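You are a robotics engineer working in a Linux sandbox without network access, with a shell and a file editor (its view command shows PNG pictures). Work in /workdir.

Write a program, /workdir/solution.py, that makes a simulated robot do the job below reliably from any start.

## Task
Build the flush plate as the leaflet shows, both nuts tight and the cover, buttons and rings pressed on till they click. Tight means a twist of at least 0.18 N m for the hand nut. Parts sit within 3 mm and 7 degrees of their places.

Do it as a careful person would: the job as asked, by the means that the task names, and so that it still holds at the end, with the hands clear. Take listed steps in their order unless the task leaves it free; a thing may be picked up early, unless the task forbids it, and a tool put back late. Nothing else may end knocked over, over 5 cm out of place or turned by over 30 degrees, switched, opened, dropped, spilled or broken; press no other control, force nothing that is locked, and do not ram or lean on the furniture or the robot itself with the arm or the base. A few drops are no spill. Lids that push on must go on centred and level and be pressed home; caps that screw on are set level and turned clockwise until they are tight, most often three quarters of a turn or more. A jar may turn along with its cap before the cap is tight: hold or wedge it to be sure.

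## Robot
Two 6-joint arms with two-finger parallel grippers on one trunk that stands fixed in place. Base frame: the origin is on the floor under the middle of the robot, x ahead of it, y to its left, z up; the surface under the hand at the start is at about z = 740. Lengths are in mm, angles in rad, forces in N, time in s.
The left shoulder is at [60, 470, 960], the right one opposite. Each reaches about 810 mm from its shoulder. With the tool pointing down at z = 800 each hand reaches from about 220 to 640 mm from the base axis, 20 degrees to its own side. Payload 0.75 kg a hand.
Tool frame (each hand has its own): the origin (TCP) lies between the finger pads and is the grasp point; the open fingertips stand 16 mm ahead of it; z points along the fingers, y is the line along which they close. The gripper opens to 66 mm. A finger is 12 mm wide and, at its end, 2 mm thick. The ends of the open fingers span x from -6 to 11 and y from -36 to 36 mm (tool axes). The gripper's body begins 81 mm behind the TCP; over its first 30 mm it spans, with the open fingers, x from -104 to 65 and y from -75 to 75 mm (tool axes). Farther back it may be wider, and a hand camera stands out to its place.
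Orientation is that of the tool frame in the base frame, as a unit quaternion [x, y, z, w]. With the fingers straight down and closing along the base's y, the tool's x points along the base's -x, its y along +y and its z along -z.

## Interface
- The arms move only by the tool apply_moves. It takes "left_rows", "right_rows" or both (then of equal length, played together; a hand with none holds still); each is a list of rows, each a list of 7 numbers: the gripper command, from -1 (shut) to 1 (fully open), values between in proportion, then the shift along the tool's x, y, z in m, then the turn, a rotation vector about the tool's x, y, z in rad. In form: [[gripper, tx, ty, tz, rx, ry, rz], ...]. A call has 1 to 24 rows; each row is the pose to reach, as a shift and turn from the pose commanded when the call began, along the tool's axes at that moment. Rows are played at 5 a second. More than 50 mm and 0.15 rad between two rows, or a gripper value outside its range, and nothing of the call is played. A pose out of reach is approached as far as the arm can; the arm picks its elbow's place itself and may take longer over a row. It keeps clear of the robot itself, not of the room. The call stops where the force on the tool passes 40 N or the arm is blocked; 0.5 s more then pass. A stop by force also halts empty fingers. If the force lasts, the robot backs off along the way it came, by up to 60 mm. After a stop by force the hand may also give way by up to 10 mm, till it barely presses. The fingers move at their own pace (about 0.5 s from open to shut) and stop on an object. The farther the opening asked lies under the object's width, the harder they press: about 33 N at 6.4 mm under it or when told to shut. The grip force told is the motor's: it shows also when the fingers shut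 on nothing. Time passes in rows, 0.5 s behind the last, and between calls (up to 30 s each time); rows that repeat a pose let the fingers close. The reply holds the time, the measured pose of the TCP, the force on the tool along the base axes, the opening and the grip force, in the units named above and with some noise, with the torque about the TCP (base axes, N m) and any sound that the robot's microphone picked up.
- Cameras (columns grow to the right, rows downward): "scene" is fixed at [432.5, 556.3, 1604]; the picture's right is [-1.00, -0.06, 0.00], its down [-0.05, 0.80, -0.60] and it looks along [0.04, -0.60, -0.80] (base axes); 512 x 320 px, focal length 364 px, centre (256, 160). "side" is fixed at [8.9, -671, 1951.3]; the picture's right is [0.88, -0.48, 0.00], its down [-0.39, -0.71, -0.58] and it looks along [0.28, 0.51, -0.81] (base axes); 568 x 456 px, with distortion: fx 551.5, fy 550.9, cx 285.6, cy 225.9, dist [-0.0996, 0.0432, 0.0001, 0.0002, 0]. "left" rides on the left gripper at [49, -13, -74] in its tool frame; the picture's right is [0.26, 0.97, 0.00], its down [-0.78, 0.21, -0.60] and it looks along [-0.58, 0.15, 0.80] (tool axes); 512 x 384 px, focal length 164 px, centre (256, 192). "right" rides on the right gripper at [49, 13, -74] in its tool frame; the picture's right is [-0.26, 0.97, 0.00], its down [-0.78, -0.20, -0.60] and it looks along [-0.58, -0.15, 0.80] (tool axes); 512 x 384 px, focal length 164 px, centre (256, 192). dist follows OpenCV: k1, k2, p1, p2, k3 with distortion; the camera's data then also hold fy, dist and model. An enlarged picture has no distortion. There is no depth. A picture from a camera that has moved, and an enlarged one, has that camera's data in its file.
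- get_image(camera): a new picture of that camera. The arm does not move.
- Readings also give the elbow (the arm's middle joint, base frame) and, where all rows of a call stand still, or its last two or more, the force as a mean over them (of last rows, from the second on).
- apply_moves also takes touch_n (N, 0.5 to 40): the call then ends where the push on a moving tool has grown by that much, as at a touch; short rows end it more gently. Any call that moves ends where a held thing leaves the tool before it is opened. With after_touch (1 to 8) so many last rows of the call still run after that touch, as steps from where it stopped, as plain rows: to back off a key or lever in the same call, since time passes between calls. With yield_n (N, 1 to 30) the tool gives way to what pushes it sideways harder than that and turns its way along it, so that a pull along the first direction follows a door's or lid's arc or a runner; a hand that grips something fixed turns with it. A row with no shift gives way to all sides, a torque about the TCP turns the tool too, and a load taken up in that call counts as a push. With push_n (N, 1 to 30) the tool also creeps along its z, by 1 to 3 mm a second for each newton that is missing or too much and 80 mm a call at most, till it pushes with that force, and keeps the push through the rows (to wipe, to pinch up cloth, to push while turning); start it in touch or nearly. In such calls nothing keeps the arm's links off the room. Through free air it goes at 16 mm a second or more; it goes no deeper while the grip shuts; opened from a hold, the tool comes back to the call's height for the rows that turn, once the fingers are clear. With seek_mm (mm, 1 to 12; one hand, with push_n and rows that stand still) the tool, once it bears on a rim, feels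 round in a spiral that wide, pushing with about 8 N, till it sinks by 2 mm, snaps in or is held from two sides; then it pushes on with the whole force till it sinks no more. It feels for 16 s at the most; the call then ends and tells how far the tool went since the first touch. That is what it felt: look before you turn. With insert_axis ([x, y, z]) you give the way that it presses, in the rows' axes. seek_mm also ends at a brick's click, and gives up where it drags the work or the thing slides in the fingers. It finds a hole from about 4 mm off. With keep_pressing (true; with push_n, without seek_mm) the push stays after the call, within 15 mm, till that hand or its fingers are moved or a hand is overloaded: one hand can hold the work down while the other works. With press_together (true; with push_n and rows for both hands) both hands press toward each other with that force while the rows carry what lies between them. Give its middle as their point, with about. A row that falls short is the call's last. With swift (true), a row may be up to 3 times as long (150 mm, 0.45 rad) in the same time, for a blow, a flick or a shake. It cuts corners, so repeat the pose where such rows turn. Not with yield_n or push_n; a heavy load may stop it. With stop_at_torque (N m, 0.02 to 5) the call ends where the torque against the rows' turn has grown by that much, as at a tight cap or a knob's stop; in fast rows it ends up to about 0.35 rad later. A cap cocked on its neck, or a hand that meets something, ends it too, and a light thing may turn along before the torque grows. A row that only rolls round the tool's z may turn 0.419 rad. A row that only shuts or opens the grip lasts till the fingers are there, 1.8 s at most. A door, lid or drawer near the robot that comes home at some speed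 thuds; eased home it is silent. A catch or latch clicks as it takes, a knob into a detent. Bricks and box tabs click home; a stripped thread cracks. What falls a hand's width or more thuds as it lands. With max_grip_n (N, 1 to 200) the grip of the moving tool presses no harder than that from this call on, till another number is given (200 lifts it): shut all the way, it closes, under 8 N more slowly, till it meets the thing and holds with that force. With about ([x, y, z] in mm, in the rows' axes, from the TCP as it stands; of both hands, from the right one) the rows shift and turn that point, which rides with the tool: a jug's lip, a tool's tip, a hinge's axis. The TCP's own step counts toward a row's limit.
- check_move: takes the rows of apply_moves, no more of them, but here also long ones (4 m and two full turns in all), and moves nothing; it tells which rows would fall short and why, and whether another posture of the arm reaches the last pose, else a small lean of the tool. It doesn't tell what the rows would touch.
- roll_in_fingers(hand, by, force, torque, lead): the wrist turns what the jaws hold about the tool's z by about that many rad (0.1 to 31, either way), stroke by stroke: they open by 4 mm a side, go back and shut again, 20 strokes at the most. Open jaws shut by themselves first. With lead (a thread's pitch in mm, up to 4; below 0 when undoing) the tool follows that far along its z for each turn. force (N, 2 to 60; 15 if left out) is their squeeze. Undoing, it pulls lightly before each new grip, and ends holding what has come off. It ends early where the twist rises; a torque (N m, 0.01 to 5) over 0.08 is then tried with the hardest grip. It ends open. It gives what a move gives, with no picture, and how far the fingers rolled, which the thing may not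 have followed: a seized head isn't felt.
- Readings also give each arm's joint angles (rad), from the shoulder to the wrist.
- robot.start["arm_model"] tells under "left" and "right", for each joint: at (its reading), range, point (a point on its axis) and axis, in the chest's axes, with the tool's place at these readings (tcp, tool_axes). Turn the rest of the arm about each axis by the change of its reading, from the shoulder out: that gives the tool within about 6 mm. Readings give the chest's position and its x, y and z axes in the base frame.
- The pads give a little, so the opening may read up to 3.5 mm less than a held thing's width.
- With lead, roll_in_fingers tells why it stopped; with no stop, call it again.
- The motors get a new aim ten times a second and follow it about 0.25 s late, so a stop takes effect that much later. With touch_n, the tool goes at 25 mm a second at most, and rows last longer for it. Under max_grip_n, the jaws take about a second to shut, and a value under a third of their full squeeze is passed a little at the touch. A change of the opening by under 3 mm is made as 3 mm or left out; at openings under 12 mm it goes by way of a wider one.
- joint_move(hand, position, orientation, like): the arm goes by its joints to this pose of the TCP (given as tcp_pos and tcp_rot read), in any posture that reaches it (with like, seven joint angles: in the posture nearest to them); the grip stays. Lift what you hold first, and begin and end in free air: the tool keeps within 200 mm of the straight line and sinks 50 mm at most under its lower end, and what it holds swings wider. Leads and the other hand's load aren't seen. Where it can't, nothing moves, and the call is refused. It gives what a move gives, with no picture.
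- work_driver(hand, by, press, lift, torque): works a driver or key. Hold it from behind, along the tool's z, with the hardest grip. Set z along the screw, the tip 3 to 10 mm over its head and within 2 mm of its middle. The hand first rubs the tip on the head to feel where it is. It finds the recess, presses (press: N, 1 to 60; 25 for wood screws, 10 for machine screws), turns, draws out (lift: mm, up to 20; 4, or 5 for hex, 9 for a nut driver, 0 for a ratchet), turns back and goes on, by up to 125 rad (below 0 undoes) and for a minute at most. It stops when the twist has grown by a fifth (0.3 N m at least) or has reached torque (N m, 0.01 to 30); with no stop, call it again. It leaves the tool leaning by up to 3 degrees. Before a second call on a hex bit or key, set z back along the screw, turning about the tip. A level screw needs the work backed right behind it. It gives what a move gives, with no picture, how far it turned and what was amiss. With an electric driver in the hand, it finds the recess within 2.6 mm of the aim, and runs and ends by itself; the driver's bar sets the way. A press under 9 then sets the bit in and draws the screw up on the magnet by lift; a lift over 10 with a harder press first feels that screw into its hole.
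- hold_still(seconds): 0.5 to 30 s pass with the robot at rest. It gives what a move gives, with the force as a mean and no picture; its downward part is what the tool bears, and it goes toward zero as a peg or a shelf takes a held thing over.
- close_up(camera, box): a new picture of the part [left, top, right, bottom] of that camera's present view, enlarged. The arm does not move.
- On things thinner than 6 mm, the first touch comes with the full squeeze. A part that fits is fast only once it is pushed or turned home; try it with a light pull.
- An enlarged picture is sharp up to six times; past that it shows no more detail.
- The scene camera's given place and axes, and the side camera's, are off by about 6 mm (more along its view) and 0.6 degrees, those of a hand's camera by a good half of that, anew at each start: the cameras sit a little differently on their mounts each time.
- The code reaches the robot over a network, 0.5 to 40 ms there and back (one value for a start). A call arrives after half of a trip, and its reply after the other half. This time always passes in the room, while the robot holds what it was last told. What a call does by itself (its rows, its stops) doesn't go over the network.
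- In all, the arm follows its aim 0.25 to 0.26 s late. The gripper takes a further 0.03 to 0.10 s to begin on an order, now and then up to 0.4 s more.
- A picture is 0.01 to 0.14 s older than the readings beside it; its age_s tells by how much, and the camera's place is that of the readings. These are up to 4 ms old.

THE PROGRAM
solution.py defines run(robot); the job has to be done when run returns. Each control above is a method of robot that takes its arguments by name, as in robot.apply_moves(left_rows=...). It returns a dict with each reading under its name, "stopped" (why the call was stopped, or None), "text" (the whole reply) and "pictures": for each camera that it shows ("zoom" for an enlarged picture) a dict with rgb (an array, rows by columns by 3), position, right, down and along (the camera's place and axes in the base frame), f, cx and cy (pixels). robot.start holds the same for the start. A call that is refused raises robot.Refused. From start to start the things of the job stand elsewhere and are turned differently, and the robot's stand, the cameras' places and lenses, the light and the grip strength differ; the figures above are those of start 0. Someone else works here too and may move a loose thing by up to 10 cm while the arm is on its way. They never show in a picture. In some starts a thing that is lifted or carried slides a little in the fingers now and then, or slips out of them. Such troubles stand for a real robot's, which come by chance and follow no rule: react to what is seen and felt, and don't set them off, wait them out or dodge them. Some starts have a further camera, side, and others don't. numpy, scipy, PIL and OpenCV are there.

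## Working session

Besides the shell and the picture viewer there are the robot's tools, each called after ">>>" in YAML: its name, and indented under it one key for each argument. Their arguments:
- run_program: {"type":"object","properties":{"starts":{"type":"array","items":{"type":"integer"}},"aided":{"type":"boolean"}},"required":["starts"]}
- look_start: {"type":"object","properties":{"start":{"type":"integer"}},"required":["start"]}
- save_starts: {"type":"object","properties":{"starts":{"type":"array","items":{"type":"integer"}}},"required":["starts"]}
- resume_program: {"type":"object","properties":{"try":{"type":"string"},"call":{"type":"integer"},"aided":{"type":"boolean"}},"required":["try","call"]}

Start 0 reads:
clock: 0.0
left_tcp_pos: [274.3, 89.9, 1072.7]
left_tcp_rot: [0.002, 1.0, 0.007, -0.005]
left_force: [-0.3, -0.6, 0.1]
left_ft_torque: [0.01, 0.01, 0.01]
left_finger_gap: 66.0
left_grip_force: 0.1
left_joint angles: [1.056, 0.288, 0.0, 1.143, 0.003, 1.728, 1.051]
left_elbow: [130.0, 345.9, 1231.1]
right_tcp_pos: [305.9, -176.9, 1088.3]
right_tcp_rot: [-0.001, 1.0, -0.005, -0.004]
right_force: [1.2, 0.1, 0.8]
right_ft_torque: [-0.01, 0.06, 0.0]
right_finger_gap: 66.0
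right_grip_force: 0.1
right_joint angles: [0.873, 0.094, 0.0, 1.36, 0.0, 1.702, 0.869]
right_elbow: [115.7, -403.0, 1253.0]
chest position: [0.0, 0.1, 959.9]
chest axes: [[1.0, -0.0004, 0.0], [0.0004, 1.0, 0.0], [0.0, 0.0, 1.0]]
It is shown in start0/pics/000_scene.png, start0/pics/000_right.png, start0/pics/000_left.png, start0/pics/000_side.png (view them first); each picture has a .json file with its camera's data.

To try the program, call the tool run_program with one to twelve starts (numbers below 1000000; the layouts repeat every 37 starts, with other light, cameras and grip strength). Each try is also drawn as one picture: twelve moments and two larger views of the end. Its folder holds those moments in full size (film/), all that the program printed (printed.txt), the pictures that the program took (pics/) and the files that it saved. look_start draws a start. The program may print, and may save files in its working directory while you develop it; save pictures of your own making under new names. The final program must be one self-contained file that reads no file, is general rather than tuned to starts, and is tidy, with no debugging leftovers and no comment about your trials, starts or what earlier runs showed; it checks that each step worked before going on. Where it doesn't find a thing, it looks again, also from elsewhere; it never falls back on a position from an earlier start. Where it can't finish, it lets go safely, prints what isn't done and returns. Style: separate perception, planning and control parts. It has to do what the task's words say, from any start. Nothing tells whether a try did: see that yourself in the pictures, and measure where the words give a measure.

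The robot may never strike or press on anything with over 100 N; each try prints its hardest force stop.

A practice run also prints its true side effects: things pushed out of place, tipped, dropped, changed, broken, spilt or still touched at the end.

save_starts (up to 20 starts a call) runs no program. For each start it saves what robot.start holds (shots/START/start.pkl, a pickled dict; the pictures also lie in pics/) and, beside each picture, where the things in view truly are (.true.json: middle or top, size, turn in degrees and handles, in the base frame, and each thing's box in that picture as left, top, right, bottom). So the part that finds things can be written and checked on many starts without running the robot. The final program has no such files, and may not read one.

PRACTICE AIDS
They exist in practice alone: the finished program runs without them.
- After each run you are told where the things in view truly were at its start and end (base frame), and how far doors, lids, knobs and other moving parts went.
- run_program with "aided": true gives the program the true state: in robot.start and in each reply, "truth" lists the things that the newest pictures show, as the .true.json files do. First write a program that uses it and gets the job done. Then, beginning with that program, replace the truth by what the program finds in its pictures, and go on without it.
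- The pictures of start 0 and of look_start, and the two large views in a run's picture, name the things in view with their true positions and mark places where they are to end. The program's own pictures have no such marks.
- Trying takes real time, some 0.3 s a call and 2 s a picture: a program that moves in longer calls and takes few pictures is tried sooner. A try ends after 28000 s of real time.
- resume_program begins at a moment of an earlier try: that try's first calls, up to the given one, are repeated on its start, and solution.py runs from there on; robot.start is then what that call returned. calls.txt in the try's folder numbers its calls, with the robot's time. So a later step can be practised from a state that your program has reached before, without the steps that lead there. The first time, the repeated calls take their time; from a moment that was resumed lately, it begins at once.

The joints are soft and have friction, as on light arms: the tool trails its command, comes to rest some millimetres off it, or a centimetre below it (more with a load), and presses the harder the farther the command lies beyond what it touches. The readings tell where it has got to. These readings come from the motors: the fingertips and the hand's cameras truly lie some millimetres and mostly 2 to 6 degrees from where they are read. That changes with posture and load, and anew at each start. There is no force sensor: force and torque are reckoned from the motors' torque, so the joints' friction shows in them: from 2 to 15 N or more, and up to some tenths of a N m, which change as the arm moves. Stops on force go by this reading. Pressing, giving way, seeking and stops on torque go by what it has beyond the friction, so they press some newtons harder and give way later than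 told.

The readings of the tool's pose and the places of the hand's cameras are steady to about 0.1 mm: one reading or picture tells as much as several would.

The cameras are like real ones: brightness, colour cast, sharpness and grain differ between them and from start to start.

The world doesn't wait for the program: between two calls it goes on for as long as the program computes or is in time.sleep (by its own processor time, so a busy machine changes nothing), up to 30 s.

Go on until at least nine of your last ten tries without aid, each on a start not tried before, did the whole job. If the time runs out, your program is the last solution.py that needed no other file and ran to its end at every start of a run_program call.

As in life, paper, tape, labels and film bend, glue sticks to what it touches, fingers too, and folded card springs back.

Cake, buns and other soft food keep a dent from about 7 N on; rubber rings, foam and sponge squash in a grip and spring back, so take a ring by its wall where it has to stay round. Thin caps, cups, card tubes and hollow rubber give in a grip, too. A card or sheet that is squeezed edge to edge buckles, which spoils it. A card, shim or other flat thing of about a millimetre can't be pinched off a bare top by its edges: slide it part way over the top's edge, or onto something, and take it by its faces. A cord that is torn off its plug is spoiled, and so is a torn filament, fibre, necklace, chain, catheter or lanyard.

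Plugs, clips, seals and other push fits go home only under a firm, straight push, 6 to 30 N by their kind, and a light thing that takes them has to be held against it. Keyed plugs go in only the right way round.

```bash
cd /workdir; ls -laR . | head -50; cat start0/pics/*.json; nproc; free -g; python3 -c "import cv2, scipy, numpy; print(cv2.__version__, scipy.__version__, numpy.__version__)"; pip list 2>/dev/null
```

```text
.:
total 16
drwxr-xr-x  4 agent agent 4096 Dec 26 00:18 .
drwxr-xr-x 22 root  root  4096 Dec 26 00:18 ..
drwxr-xr-x  2 agent agent 4096 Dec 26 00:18 pics
drwxr-xr-x  3 agent agent 4096 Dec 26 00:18 start0

./pics:
total 8
drwxr-xr-x 2 agent agent 4096 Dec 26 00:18 .
drwxr-xr-x 4 agent agent 4096 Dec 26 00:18 ..

./start0:
total 12
drwxr-xr-x 3 agent agent 4096 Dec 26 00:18 .
drwxr-xr-x 4 agent agent 4096 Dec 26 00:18 ..
drwxr-xr-x 2 agent agent 4096 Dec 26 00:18 pics

./start0/pics:
total 1272
drwxr-xr-x 2 agent agent   4096 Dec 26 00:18 .
drwxr-xr-x 3 agent agent   4096 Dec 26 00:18 ..
-rw-r--r-- 1 agent agent    192 Jan  1  1970 000_left.json
-rw-r--r-- 1 agent agent 271434 Jan  1  1970 000_left.png
-rw-r--r-- 1 agent agent    198 Jan  1  1970 000_right.json
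-rw-r--r-- 1 agent agent 296044 Jan  1  1970 000_right.png
-rw-r--r-- 1 agent agent    195 Jan  1  1970 000_scene.json
-rw-r--r-- 1 agent agent 302318 Jan  1  1970 000_scene.png
-rw-r--r-- 1 agent agent    271 Jan  1  1970 000_side.json
-rw-r--r-- 1 agent agent 399852 Jan  1  1970 000_side.png
{"position": [225.7, 75.3, 1147.0], "right": [-0.25, 0.9681, 0.0156], "down": [0.783, 0.1927, 0.5913], "along": [0.5694, 0.1601, -0.8062], "f": 164.3, "cx": 256.0, "cy": 192.0, "age_s": 0.024}{"position": [257.7, -163.7, 1162.1], "right": [0.2542, 0.967, -0.0125], "down": [0.7808, -0.1977, 0.5927], "along": [0.5706, -0.1605, -0.8054], "f": 164.3, "cx": 256.0, "cy": 192.0, "age_s": 0.044}{"position": [432.5, 556.3, 1604.0], "right": [-0.9979, -0.0641, 0.0], "down": [-0.0511, 0.7959, -0.6032], "along": [0.0386, -0.602, -0.7976], "f": 364.2, "cx": 256.0, "cy": 160.0, "age_s": 0.03}{"position": [8.9, -671.0, 1951.3], "right": [0.8769, -0.4807, 0.0], "down": [-0.3908, -0.7128, -0.5824], "along": [0.28, 0.5107, -0.8129], "f": 551.5, "cx": 285.6, "cy": 225.9, "fy": 550.9, "dist": [-0.0996, 0.0432, 0.0001, 0.0002, 0], "model": "radial", "age_s": 0.019}2
               total        used        free      shared  buff/cache   available
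Mem:               3           0           3           0           0           3
Swap:              0           0           0
4.12.0 1.16.1 2.3.5
```

View /workdir/start0/pics/000_scene.png

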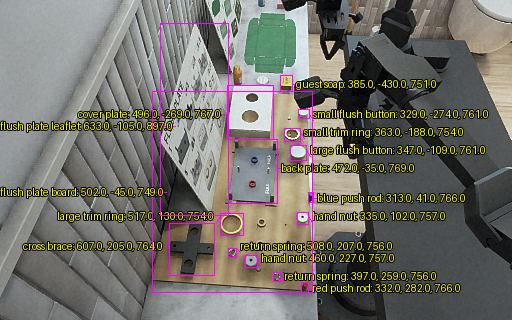

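View /workdir/start0/pics/000_right.png

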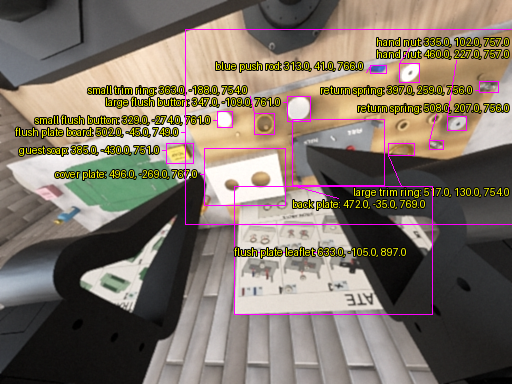

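View /workdir/start0/pics/000_left.png

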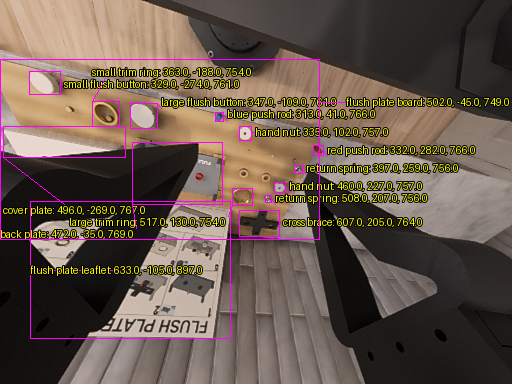

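View /workdir/start0/pics/000_side.png

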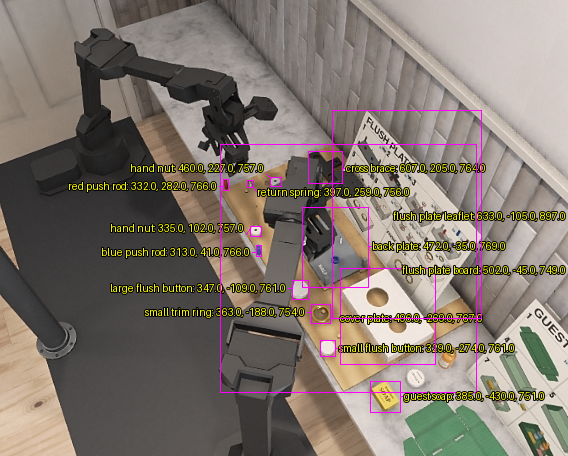

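>>> save_starts:
  starts: [0,1,2,3,4,5,6,7,8,9,10,11]

```text
shots/0: start.pkl, pics/000_scene.true.json, pics/000_right.true.json, pics/000_left.true.json, pics/000_side.true.json
shots/1: start.pkl, pics/000_scene.true.json, pics/000_right.true.json, pics/000_left.true.json, pics/000_side.true.json
shots/2: start.pkl, pics/000_scene.true.json, pics/000_right.true.json, pics/000_left.true.json, pics/000_side.true.json
shots/3: start.pkl, pics/000_scene.true.json, pics/000_right.true.json, pics/000_left.true.json, pics/000_side.true.json
shots/4: start.pkl, pics/000_scene.true.json, pics/000_right.true.json, pics/000_left.true.json, pics/000_side.true.json
shots/5: start.pkl, pics/000_scene.true.json, pics/000_right.true.json, pics/000_left.true.json, pics/000_side.true.json
shots/6: start.pkl, pics/000_scene.true.json, pics/000_right.true.json, pics/000_left.true.json, pics/000_side.true.json
shots/7: start.pkl, pics/000_scene.true.json, pics/000_right.true.json, pics/000_left.true.json, pics/000_side.true.json
shots/8: start.pkl, pics/000_scene.true.json, pics/000_right.true.json, pics/000_left.true.json, pics/000_side.true.json
shots/9: start.pkl, pics/000_scene.true.json, pics/000_right.true.json, pics/000_left.true.json, pics/000_side.true.json
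shots/10: start.pkl, pics/000_scene.true.json, pics/000_right.true.json, pics/000_left.true.json, pics/000_side.true.json
shots/11: start.pkl, pics/000_scene.true.json, pics/000_right.true.json, pics/000_left.true.json, pics/000_side.true.json
```

```bash
cd /workdir; cat > solution.py <<'EOF'
import numpy as np, pickle
from PIL import Image
def run(robot):
    s = robot.start
    print(s.keys())
    print(s['text'])
    print(s['arm_model'])
    print(s.get('truth'))
    def save(r, n):
        Image.fromarray(r['pictures']['zoom']['rgb']).save(n+'.png')
        print(n, {k:v for k,v in r['pictures']['zoom'].items() if k!='rgb'}, r['pictures']['zoom']['rgb'].shape)
    save(robot.close_up(camera='side', box=[330,105,490,310]), 'z_side_leaf')
    save(robot.close_up(camera='right', box=[225,190,385,320]), 'z_right_leaf')
    save(robot.close_up(camera='scene', box=[215,130,315,210]), 'z_scene_back')
    save(robot.close_up(camera='scene', box=[215,70,315,150]), 'z_scene_cover')
    save(robot.close_up(camera='scene', box=[160,205,260,285]), 'z_scene_brace')
    save(robot.close_up(camera='scene', box=[235,185,335,300]), 'z_scene_small')
EOF
```

```text
(no output)
```

>>> run_program:
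  starts: [0]
  aided: true

```text
start 0: the program ran to its end; ended at 1 s after 6 calls; force stops 0; side effects: none; picture: runs/002_start0/film.png
truly, at the start (base frame, mm): cross brace middle [607.0, 205.0, 764.0], turned -90.0 degrees; red push rod middle [332.0, 282.0, 766.0], turned 106.0 degrees; return spring middle [508.0, 207.0, 756.0], turned 100.0 degrees; blue push rod middle [313.0, 41.0, 766.0], turned 135.0 degrees; return spring middle [397.0, 259.0, 756.0], turned -23.0 degrees; hand nut middle [460.0, 227.0, 757.0], turned 3.0 degrees; large flush button middle [347.0, -109.0, 761.0], turned 161.0 degrees; hand nut middle [335.0, 102.0, 757.0], turned -98.0 degrees; small flush button middle [329.0, -274.0, 761.0], turned 102.0 degrees; cover plate middle [496.0, -269.0, 767.0], turned -90.0 degrees; large trim ring middle [517.0, 130.0, 754.0], turned -90.0 degrees; small trim ring middle [363.0, -188.0, 754.0], turned 165.0 degrees; back plate middle [472.0, -35.0, 769.0], turned -90.0 degrees; flush plate leaflet middle [633.0, -105.0, 897.0], turned -90.0 degrees; flush plate board middle [502.0, -45.0, 749.0], turned -90.0 degrees; guest soap middle [385.0, -430.0, 751.0], turned -90.0 degrees
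truly, at the end (base frame, mm): cross brace middle [607.0, 205.0, 764.0], turned -90.0 degrees; red push rod middle [332.0, 282.0, 766.0], turned 106.0 degrees; return spring middle [508.0, 207.0, 756.0], turned 100.0 degrees; blue push rod middle [313.0, 41.0, 766.0], turned 135.0 degrees; return spring middle [397.0, 259.0, 756.0], turned -23.0 degrees; hand nut middle [460.0, 227.0, 757.0], turned 3.0 degrees; large flush button middle [347.0, -109.0, 761.0], turned 161.0 degrees; hand nut middle [335.0, 102.0, 757.0], turned -98.0 degrees; small flush button middle [329.0, -274.0, 761.0], turned 102.0 degrees; cover plate middle [496.0, -269.0, 767.0], turned -90.0 degrees; large trim ring middle [517.0, 130.0, 754.0], turned -90.0 degrees; small trim ring middle [363.0, -188.0, 754.0], turned 165.0 degrees; back plate middle [472.0, -35.0, 769.0], turned -90.0 degrees; flush plate leaflet middle [633.0, -105.0, 897.0], turned -90.0 degrees; flush plate board middle [502.0, -45.0, 749.0], turned -90.0 degrees; guest soap middle [385.0, -430.0, 751.0], turned -90.0 degrees
aw': -90.0, 'tilt': 0, 'foot_top_z': [749.0, 786.0]}, {'name': 'large trim ring', 'centre': [517.0, 130.0, 754.0], 'size': [58.0, 58.0, 11.0], 'yaw': -90.0, 'tilt': 0, 'foot_top_z': [749.0, 760.0]}, {'name': 'small trim ring', 'centre': [363.0, -188.0, 754.0], 'size': [46.0, 46.0, 11.0], 'yaw': 165.0, 'tilt': 0, 'foot_top_z': [749.0, 760.0]}, {'name': 'back plate', 'centre': [472.0, -35.0, 769.0], 'size': [188.0, 122.0, 41.0], 'yaw': -90.0, 'tilt': 0, 'foot_top_z': [749.0, 790.0]}, {'name': 'flush plate leaflet', 'centre': [633.0, -105.0, 897.0], 'size': [420.0, 115.0, 296.0], 'yaw': -90.0, 'tilt': 0, 'foot_top_z': [749.0, 1045.0]}, {'name': 'flush plate board', 'centre': [502.0, -45.0, 749.0],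 'size': [660.0, 380.0, 19.0], 'yaw': -90.0, 'tilt': 0, 'foot_top_z': [740.0, 759.0]}, {'name': 'guest soap', 'centre': [385.0, -430.0, 751.0], 'size': [54.0, 38.0, 22.0], 'yaw': -90.0, 'tilt': 0, 'foot_top_z': [740.0, 762.0]}]
z_side_leaf {'position': array([   8.9, -671. , 1951.3]), 'right': array([ 0.8769, -0.4807,  0.    ]), 'down': array([-0.3908, -0.7128, -0.5824]), 'along': array([ 0.28  ,  0.5107, -0.8129]), 'f': 1197.7, 'cx': 9.8, 'cy': 267.4, 'age_s': 0.025} (453, 568, 3)
z_right_leaf {'position': array([ 257.8, -163.6, 1162.1]), 'right': array([ 0.2538,  0.9672, -0.0125]), 'down': array([ 0.7809, -0.1973,  0.5926]), 'along': array([ 0.5707, -0.1602, -0.8054]), 'f': 485.3, 'cx': 111.3, 'cy': 5.9, 'age_s': 0.034} (384, 512, 3)
z_scene_back {'position': array([ 432.5,  556.3, 1604. ]), 'right': array([-0.9979, -0.0641,  0.    ]), 'down': array([-0.0511,  0.7959, -0.6032]), 'along': array([ 0.0386, -0.602 , -0.7976]), 'f': 1456.8, 'cx': 220.0, 'cy': 120.0, 'age_s': 0.037} (320, 512, 3)
z_scene_cover {'position': array([ 432.5,  556.3, 1604. ]), 'right': array([-0.9979, -0.0641,  0.    ]), 'down': array([-0.0511,  0.7959, -0.6032]), 'along': array([ 0.0386, -0.602 , -0.7976]), 'f': 1456.8, 'cx': 220.0, 'cy': 360.0, 'age_s': 0.043} (320, 512, 3)
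z_scene_brace {'position': array([ 432.5,  556.3, 1604. ]), 'right': array([-0.9979, -0.0641,  0.    ]), 'down': array([-0.0511,  0.7959, -0.6032]), 'along': array([ 0.0386, -0.602 , -0.7976]), 'f': 1456.8, 'cx': 440.0, 'cy': -180.0, 'age_s': 0.05} (320, 512, 3)
z_scene_small {'position': array([ 432.5,  556.3, 1604. ]), 'right': array([-0.9979, -0.0641,  0.    ]), 'down': array([-0.0511,  0.7959, -0.6032]), 'along': array([ 0.0386, -0.602 , -0.7976]), 'f': 1013.4, 'cx': 175.3, 'cy': -69.6, 'age_s': 0.023} (320, 512, 3)
```

```bash
cd /workdir; ls -R runs/002_start0; cat runs/002_start0/printed.txt | head -80
```

```text
runs/002_start0:
calls.txt
film
film.png
pics
printed.txt
solution.py
z_right_leaf.png
z_scene_back.png
z_scene_brace.png
z_scene_cover.png
z_scene_small.png
z_side_leaf.png

runs/002_start0/film:
00_0s.png
01_0s.png
02_0s.png
03_0s.png
04_0s.png
05_0s.png
06_1s.png
07_1s.png
08_1s.png
09_1s.png
10_1s.png
11_1s.png

runs/002_start0/pics:
000_left.json
000_left.png
000_right.json
000_right.png
000_scene.json
000_scene.png
000_side.json
000_side.png
001_zoom.json
001_zoom.png
002_zoom.json
002_zoom.png
003_zoom.json
003_zoom.png
004_zoom.json
004_zoom.png
005_zoom.json
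005_zoom.png
006_zoom.json
006_zoom.png
dict_keys(['stopped', 'text', 'clock', 'left_tcp_pos', 'left_tcp_rot', 'left_force', 'left_ft_torque', 'left_finger_gap', 'left_grip_force', 'left_joint angles', 'left_elbow', 'right_tcp_pos', 'right_tcp_rot', 'right_force', 'right_ft_torque', 'right_finger_gap', 'right_grip_force', 'right_joint angles', 'right_elbow', 'chest position', 'chest axes', 'truth', 'pictures', 'arm_model'])
clock: 0.0
left_tcp_pos: [274.3, 89.9, 1072.7]
left_tcp_rot: [0.002, 1.0, 0.007, -0.005]
left_force: [-0.3, -0.6, 0.1]
left_ft_torque: [0.01, 0.01, 0.01]
left_finger_gap: 66.0
left_grip_force: 0.1
left_joint angles: [1.056, 0.288, 0.0, 1.143, 0.003, 1.728, 1.051]
left_elbow: [130.0, 345.9, 1231.1]
right_tcp_pos: [305.9, -176.9, 1088.3]
right_tcp_rot: [-0.001, 1.0, -0.005, -0.004]
right_force: [1.2, 0.1, 0.8]
right_ft_torque: [-0.01, 0.06, 0.0]
right_finger_gap: 66.0
right_grip_force: 0.1
right_joint angles: [0.873, 0.094, 0.0, 1.36, 0.0, 1.702, 0.869]
right_elbow: [115.7, -403.0, 1253.0]
chest position: [0.0, 0.1, 959.9]
chest axes: [[1.0, -0.0004, 0.0], [0.0004, 1.0, 0.0], [0.0, 0.0, 1.0]]
{'left': {'at': [1.05662, 0.28868, 0.0, 1.14232, 0.00297, 1.72753, 1.05139], 'range': [[-3.05433, 3.05433], [-1.81514, 1.22173], [0.0, 0.0], [0.03491, 3.10669], [-3.05433, 3.05433], [-1.8326, 2.19911], [-3.05433, 3.05433]], 'point': [[60.0, 470.0, -48.0], [60.0, 470.0, 0.0], [60.0, 470.0, 0.0], [130.1, 345.9, 270.6], [227.5, 173.5, 298.5], [276.2, 87.3, 312.4], [275.1, 88.7, 207.7]], 'axis': [[0.0, 0.0, -1.0], [0.8707, 0.4919, 0.0], [0.0, 0.0, 0.0], [0.8707, 0.4919, 0.0], [-0.4871, 0.8622, -0.1392], [0.8709, 0.4915, -0.003], [0.0109, -0.0133, 0.9999]], 'slides': [False, False, False, False, False, False, False], 'tcp': [274.1, 89.9, 112.7], 'tool_axes': [[-0.9999,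 0.0047, 0.0102], [0.0048, 0.9999, 0.0133], [-0.0101, 0.0133, -0.9999]]}, 'right': {'at': [0.87301, 0.09407, 0.0, 1.36014, -0.00035, 1.70135, 0.86935], 'range': [[-3.05433, 3.05433], [-1.81514, 1.22173], [0.0, 0.0], [0.03491, 3.10669], [-3.05433, 3.05433], [-1.8326, 2.19911], [-3.05433, 3.05433]], 'point': [[60.0, -470.0, -48.1], [60.0, -470.0, 0.0], [60.0, -470.0, 0.0], [116.2, -403.0, 293.1], [243.8, -250.8, 316.3], [307.6, -174.7, 328.0], [306.7, -175.8, 223.2]], 'axis': [[0.0, 0.0, 1.0], [-0.7663, 0.6425, 0.0], [0.0, 0.0, 0.0], [-0.7663, 0.6425, 0.0], [0.6382, 0.7611, 0.1163], [-0.7662, 0.6426, -0.0004], [-0.0087, -0.011, -0.9999]], 'slides': [False, False, False, False, False, False, False], 'tcp': [306.0, -176.9, 128.2], 'tool_axes': [[-1.0, -0.0029, 0.0079], [-0.0029, 0.9999, -0.011], [-0.0079, -0.011, -0.9999]]}}
[{'name': 'cross brace', 'centre': [607.0, 205.0, 764.0], 'size': [128.0, 108.0, 10.0], 'yaw': -90.0, 'tilt': 0, 'foot_top_z': [759.0, 769.0]}, {'name': 'red push rod', 'centre': [332.0, 282.0, 766.0], 'size': [12.0, 12.0, 34.0], 'yaw': 106.0, 'tilt': 0, 'foot_top_z': [749.0, 783.0]}, {'name': 'return spring', 'centre': [508.0, 207.0, 756.0], 'size': [18.0, 18.0, 14.0], 'yaw': 100.0, 'tilt': 0, 'foot_top_z': [749.0, 763.0]}, {'name': 'blue push rod', 'centre': [313.0, 41.0, 766.0], 'size': [12.0, 12.0, 34.0], 'yaw': 135.0, 'tilt': 0, 'foot_top_z': [749.0, 783.0]}, {'name': 'return spring', 'centre': [397.0, 259.0, 756.0], 'size': [18.0, 18.0, 14.0], 'yaw': -23.0, 'tilt': 0, 'foot_top_z': [749.0, 763.0]}, {'name': 'hand nut', 'centre': [460.0, 227.0, 757.0], 'size': [27.0, 27.0, 17.0], 'yaw': 3.0, 'tilt': 0, 'foot_top_z': [749.0, 766.0]}, {'name': 'large flush button', 'centre': [347.0, -109.0, 761.0], 'size': [46.0, 46.0, 24.0], 'yaw': 161.0, 'tilt': 0,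 'foot_top_z': [749.0, 773.0]}, {'name': 'hand nut', 'centre': [335.0, 102.0, 757.0], 'size': [27.0, 27.0, 17.0], 'yaw': -98.0, 'tilt': 0, 'foot_top_z': [749.0, 766.0]}, {'name': 'small flush button', 'centre': [329.0, -274.0, 761.0], 'size': [34.0, 34.0, 24.0], 'yaw': 102.0, 'tilt': 0, 'foot_top_z': [749.0, 773.0]}, {'name': 'cover plate', 'centre': [496.0, -269.0, 767.0], 'size': [196.0, 130.0, 37.0], 'yaw': -90.0, 'tilt': 0, 'foot_top_z': [749.0, 786.0]}, {'name': 'large trim ring', 'centre': [517.0, 130.0, 754.0], 'size': [58.0, 58.0, 11.0], 'yaw': -90.0, 'tilt': 0, 'foot_top_z': [749.0, 760.0]}, {'name': 'small trim ring', 'centre': [363.0, -188.0, 754.0], 'size': [46.0, 46.0, 11.0], 'yaw': 165.0, 'tilt': 0, 'foot_top_z': [749.0, 760.0]}, {'name': 'back plate', 'centre': [472.0, -35.0, 769.0], 'size': [188.0, 122.0, 41.0], 'yaw': -90.0, 'tilt': 0, 'foot_top_z': [749.0, 790.0]}, {'name': 'flush plate leaflet', 'centre': [633.0, -105.0, 897.0], 'size': [420.0, 115.0, 296.0], 'yaw': -90.0, 'tilt': 0, 'foot_top_z': [749.0, 1045.0]}, {'name': 'flush plate board', 'centre': [502.0, -45.0, 749.0], 'size': [660.0, 380.0, 19.0], 'yaw': -90.0, 'tilt': 0, 'foot_top_z': [740.0, 759.0]}, {'name': 'guest soap', 'centre': [385.0, -430.0, 751.0], 'size': [54.0, 38.0, 22.0], 'yaw': -90.0, 'tilt': 0, 'foot_top_z': [740.0, 762.0]}]
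z_side_leaf {'position': array([   8.9, -671. , 1951.3]), 'right': array([ 0.8769, -0.4807,  0.    ]), 'down': array([-0.3908, -0.7128, -0.5824]), 'along': array([ 0.28  ,  0.5107, -0.8129]), 'f': 1197.7, 'cx': 9.8, 'cy': 267.4, 'age_s': 0.025} (453, 568, 3)
z_right_leaf {'position': array([ 257.8, -163.6, 1162.1]), 'right': array([ 0.2538,  0.9672, -0.0125]), 'down': array([ 0.7809, -0.1973,  0.5926]), 'along': array([ 0.5707, -0.1602, -0.8054]), 'f': 485.3, 'cx': 111.3, 'cy': 5.9, 'age_s': 0.034} (384, 512, 3)
z_scene_back {'position': array([ 432.5,  556.3, 1604. ]), 'right': array([-0.9979, -0.0641,  0.    ]), 'down': array([-0.0511,  0.7959, -0.6032]), 'along': array([ 0.0386, -0.602 , -0.7976]), 'f': 1456.8, 'cx': 220.0, 'cy': 120.0, 'age_s': 0.037} (320, 512, 3)
z_scene_cover {'position': array([ 432.5,  556.3, 1604. ]), 'right': array([-0.9979, -0.0641,  0.    ]), 'down': array([-0.0511,  0.7959, -0.6032]), 'along': array([ 0.0386, -0.602 , -0.7976]), 'f': 1456.8, 'cx': 220.0, 'cy': 360.0, 'age_s': 0.043} (320, 512, 3)
z_scene_brace {'position': array([ 432.5,  556.3, 1604. ]), 'right': array([-0.9979, -0.0641,  0.    ]), 'down': array([-0.0511,  0.7959, -0.6032]), 'along': array([ 0.0386, -0.602 , -0.7976]), 'f': 1456.8, 'cx': 440.0, 'cy': -180.0, 'age_s': 0.05} (320, 512, 3)
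z_scene_small {'position': array([ 432.5,  556.3, 1604. ]), 'right': array([-0.9979, -0.0641,  0.    ]), 'down': array([-0.0511,  0.7959, -0.6032]), 'along': array([ 0.0386, -0.602 , -0.7976]), 'f': 1013.4, 'cx': 175.3, 'cy': -69.6, 'age_s': 0.023} (320, 512, 3)
```

View /workdir/runs/002_start0/film.png

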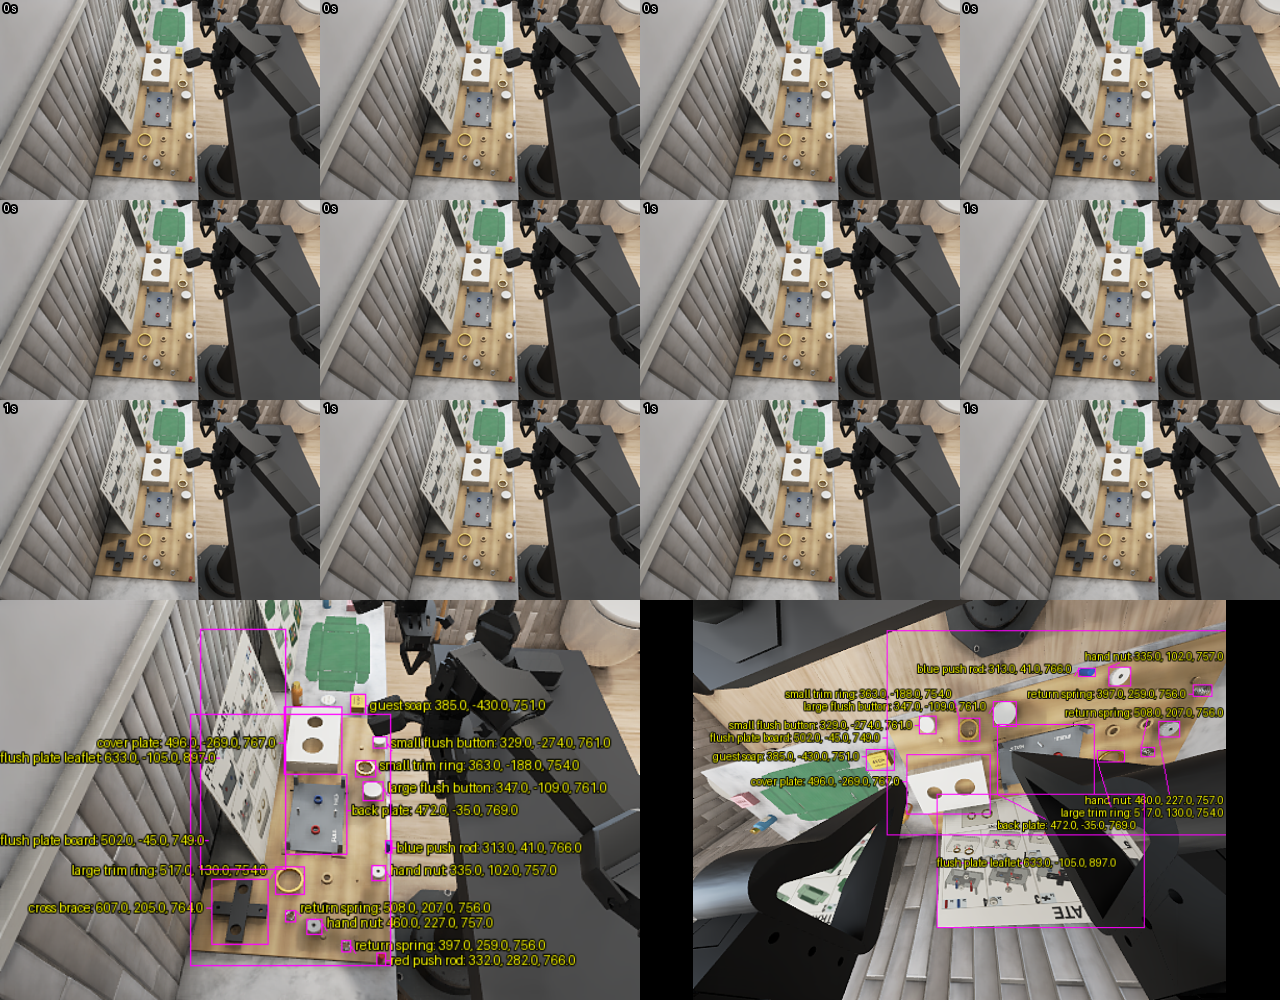

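```bash
cd /workdir/runs/002_start0; python3 -c "
from PIL import Image
im=Image.open('z_side_leaf.png'); im.resize((im.width*2,im.height*2),Image.LANCZOS).save('/tmp/a.png')
ims=[Image.open(n) for n in ['z_scene_back.png','z_scene_cover.png','z_scene_brace.png','z_scene_small.png']]
W=Image.new('RGB',(1024,640))
for i,m in enumerate(ims): W.paste(m,((i%2)*512,(i//2)*320))
W.resize((1536,960),Image.LANCZOS).save('/tmp/b.png')
im=Image.open('z_right_leaf.png').rotate(180); im.resize((im.width*2,im.height*2),Image.LANCZOS).save('/tmp/c.png')
"
```

```text
(no output)
```

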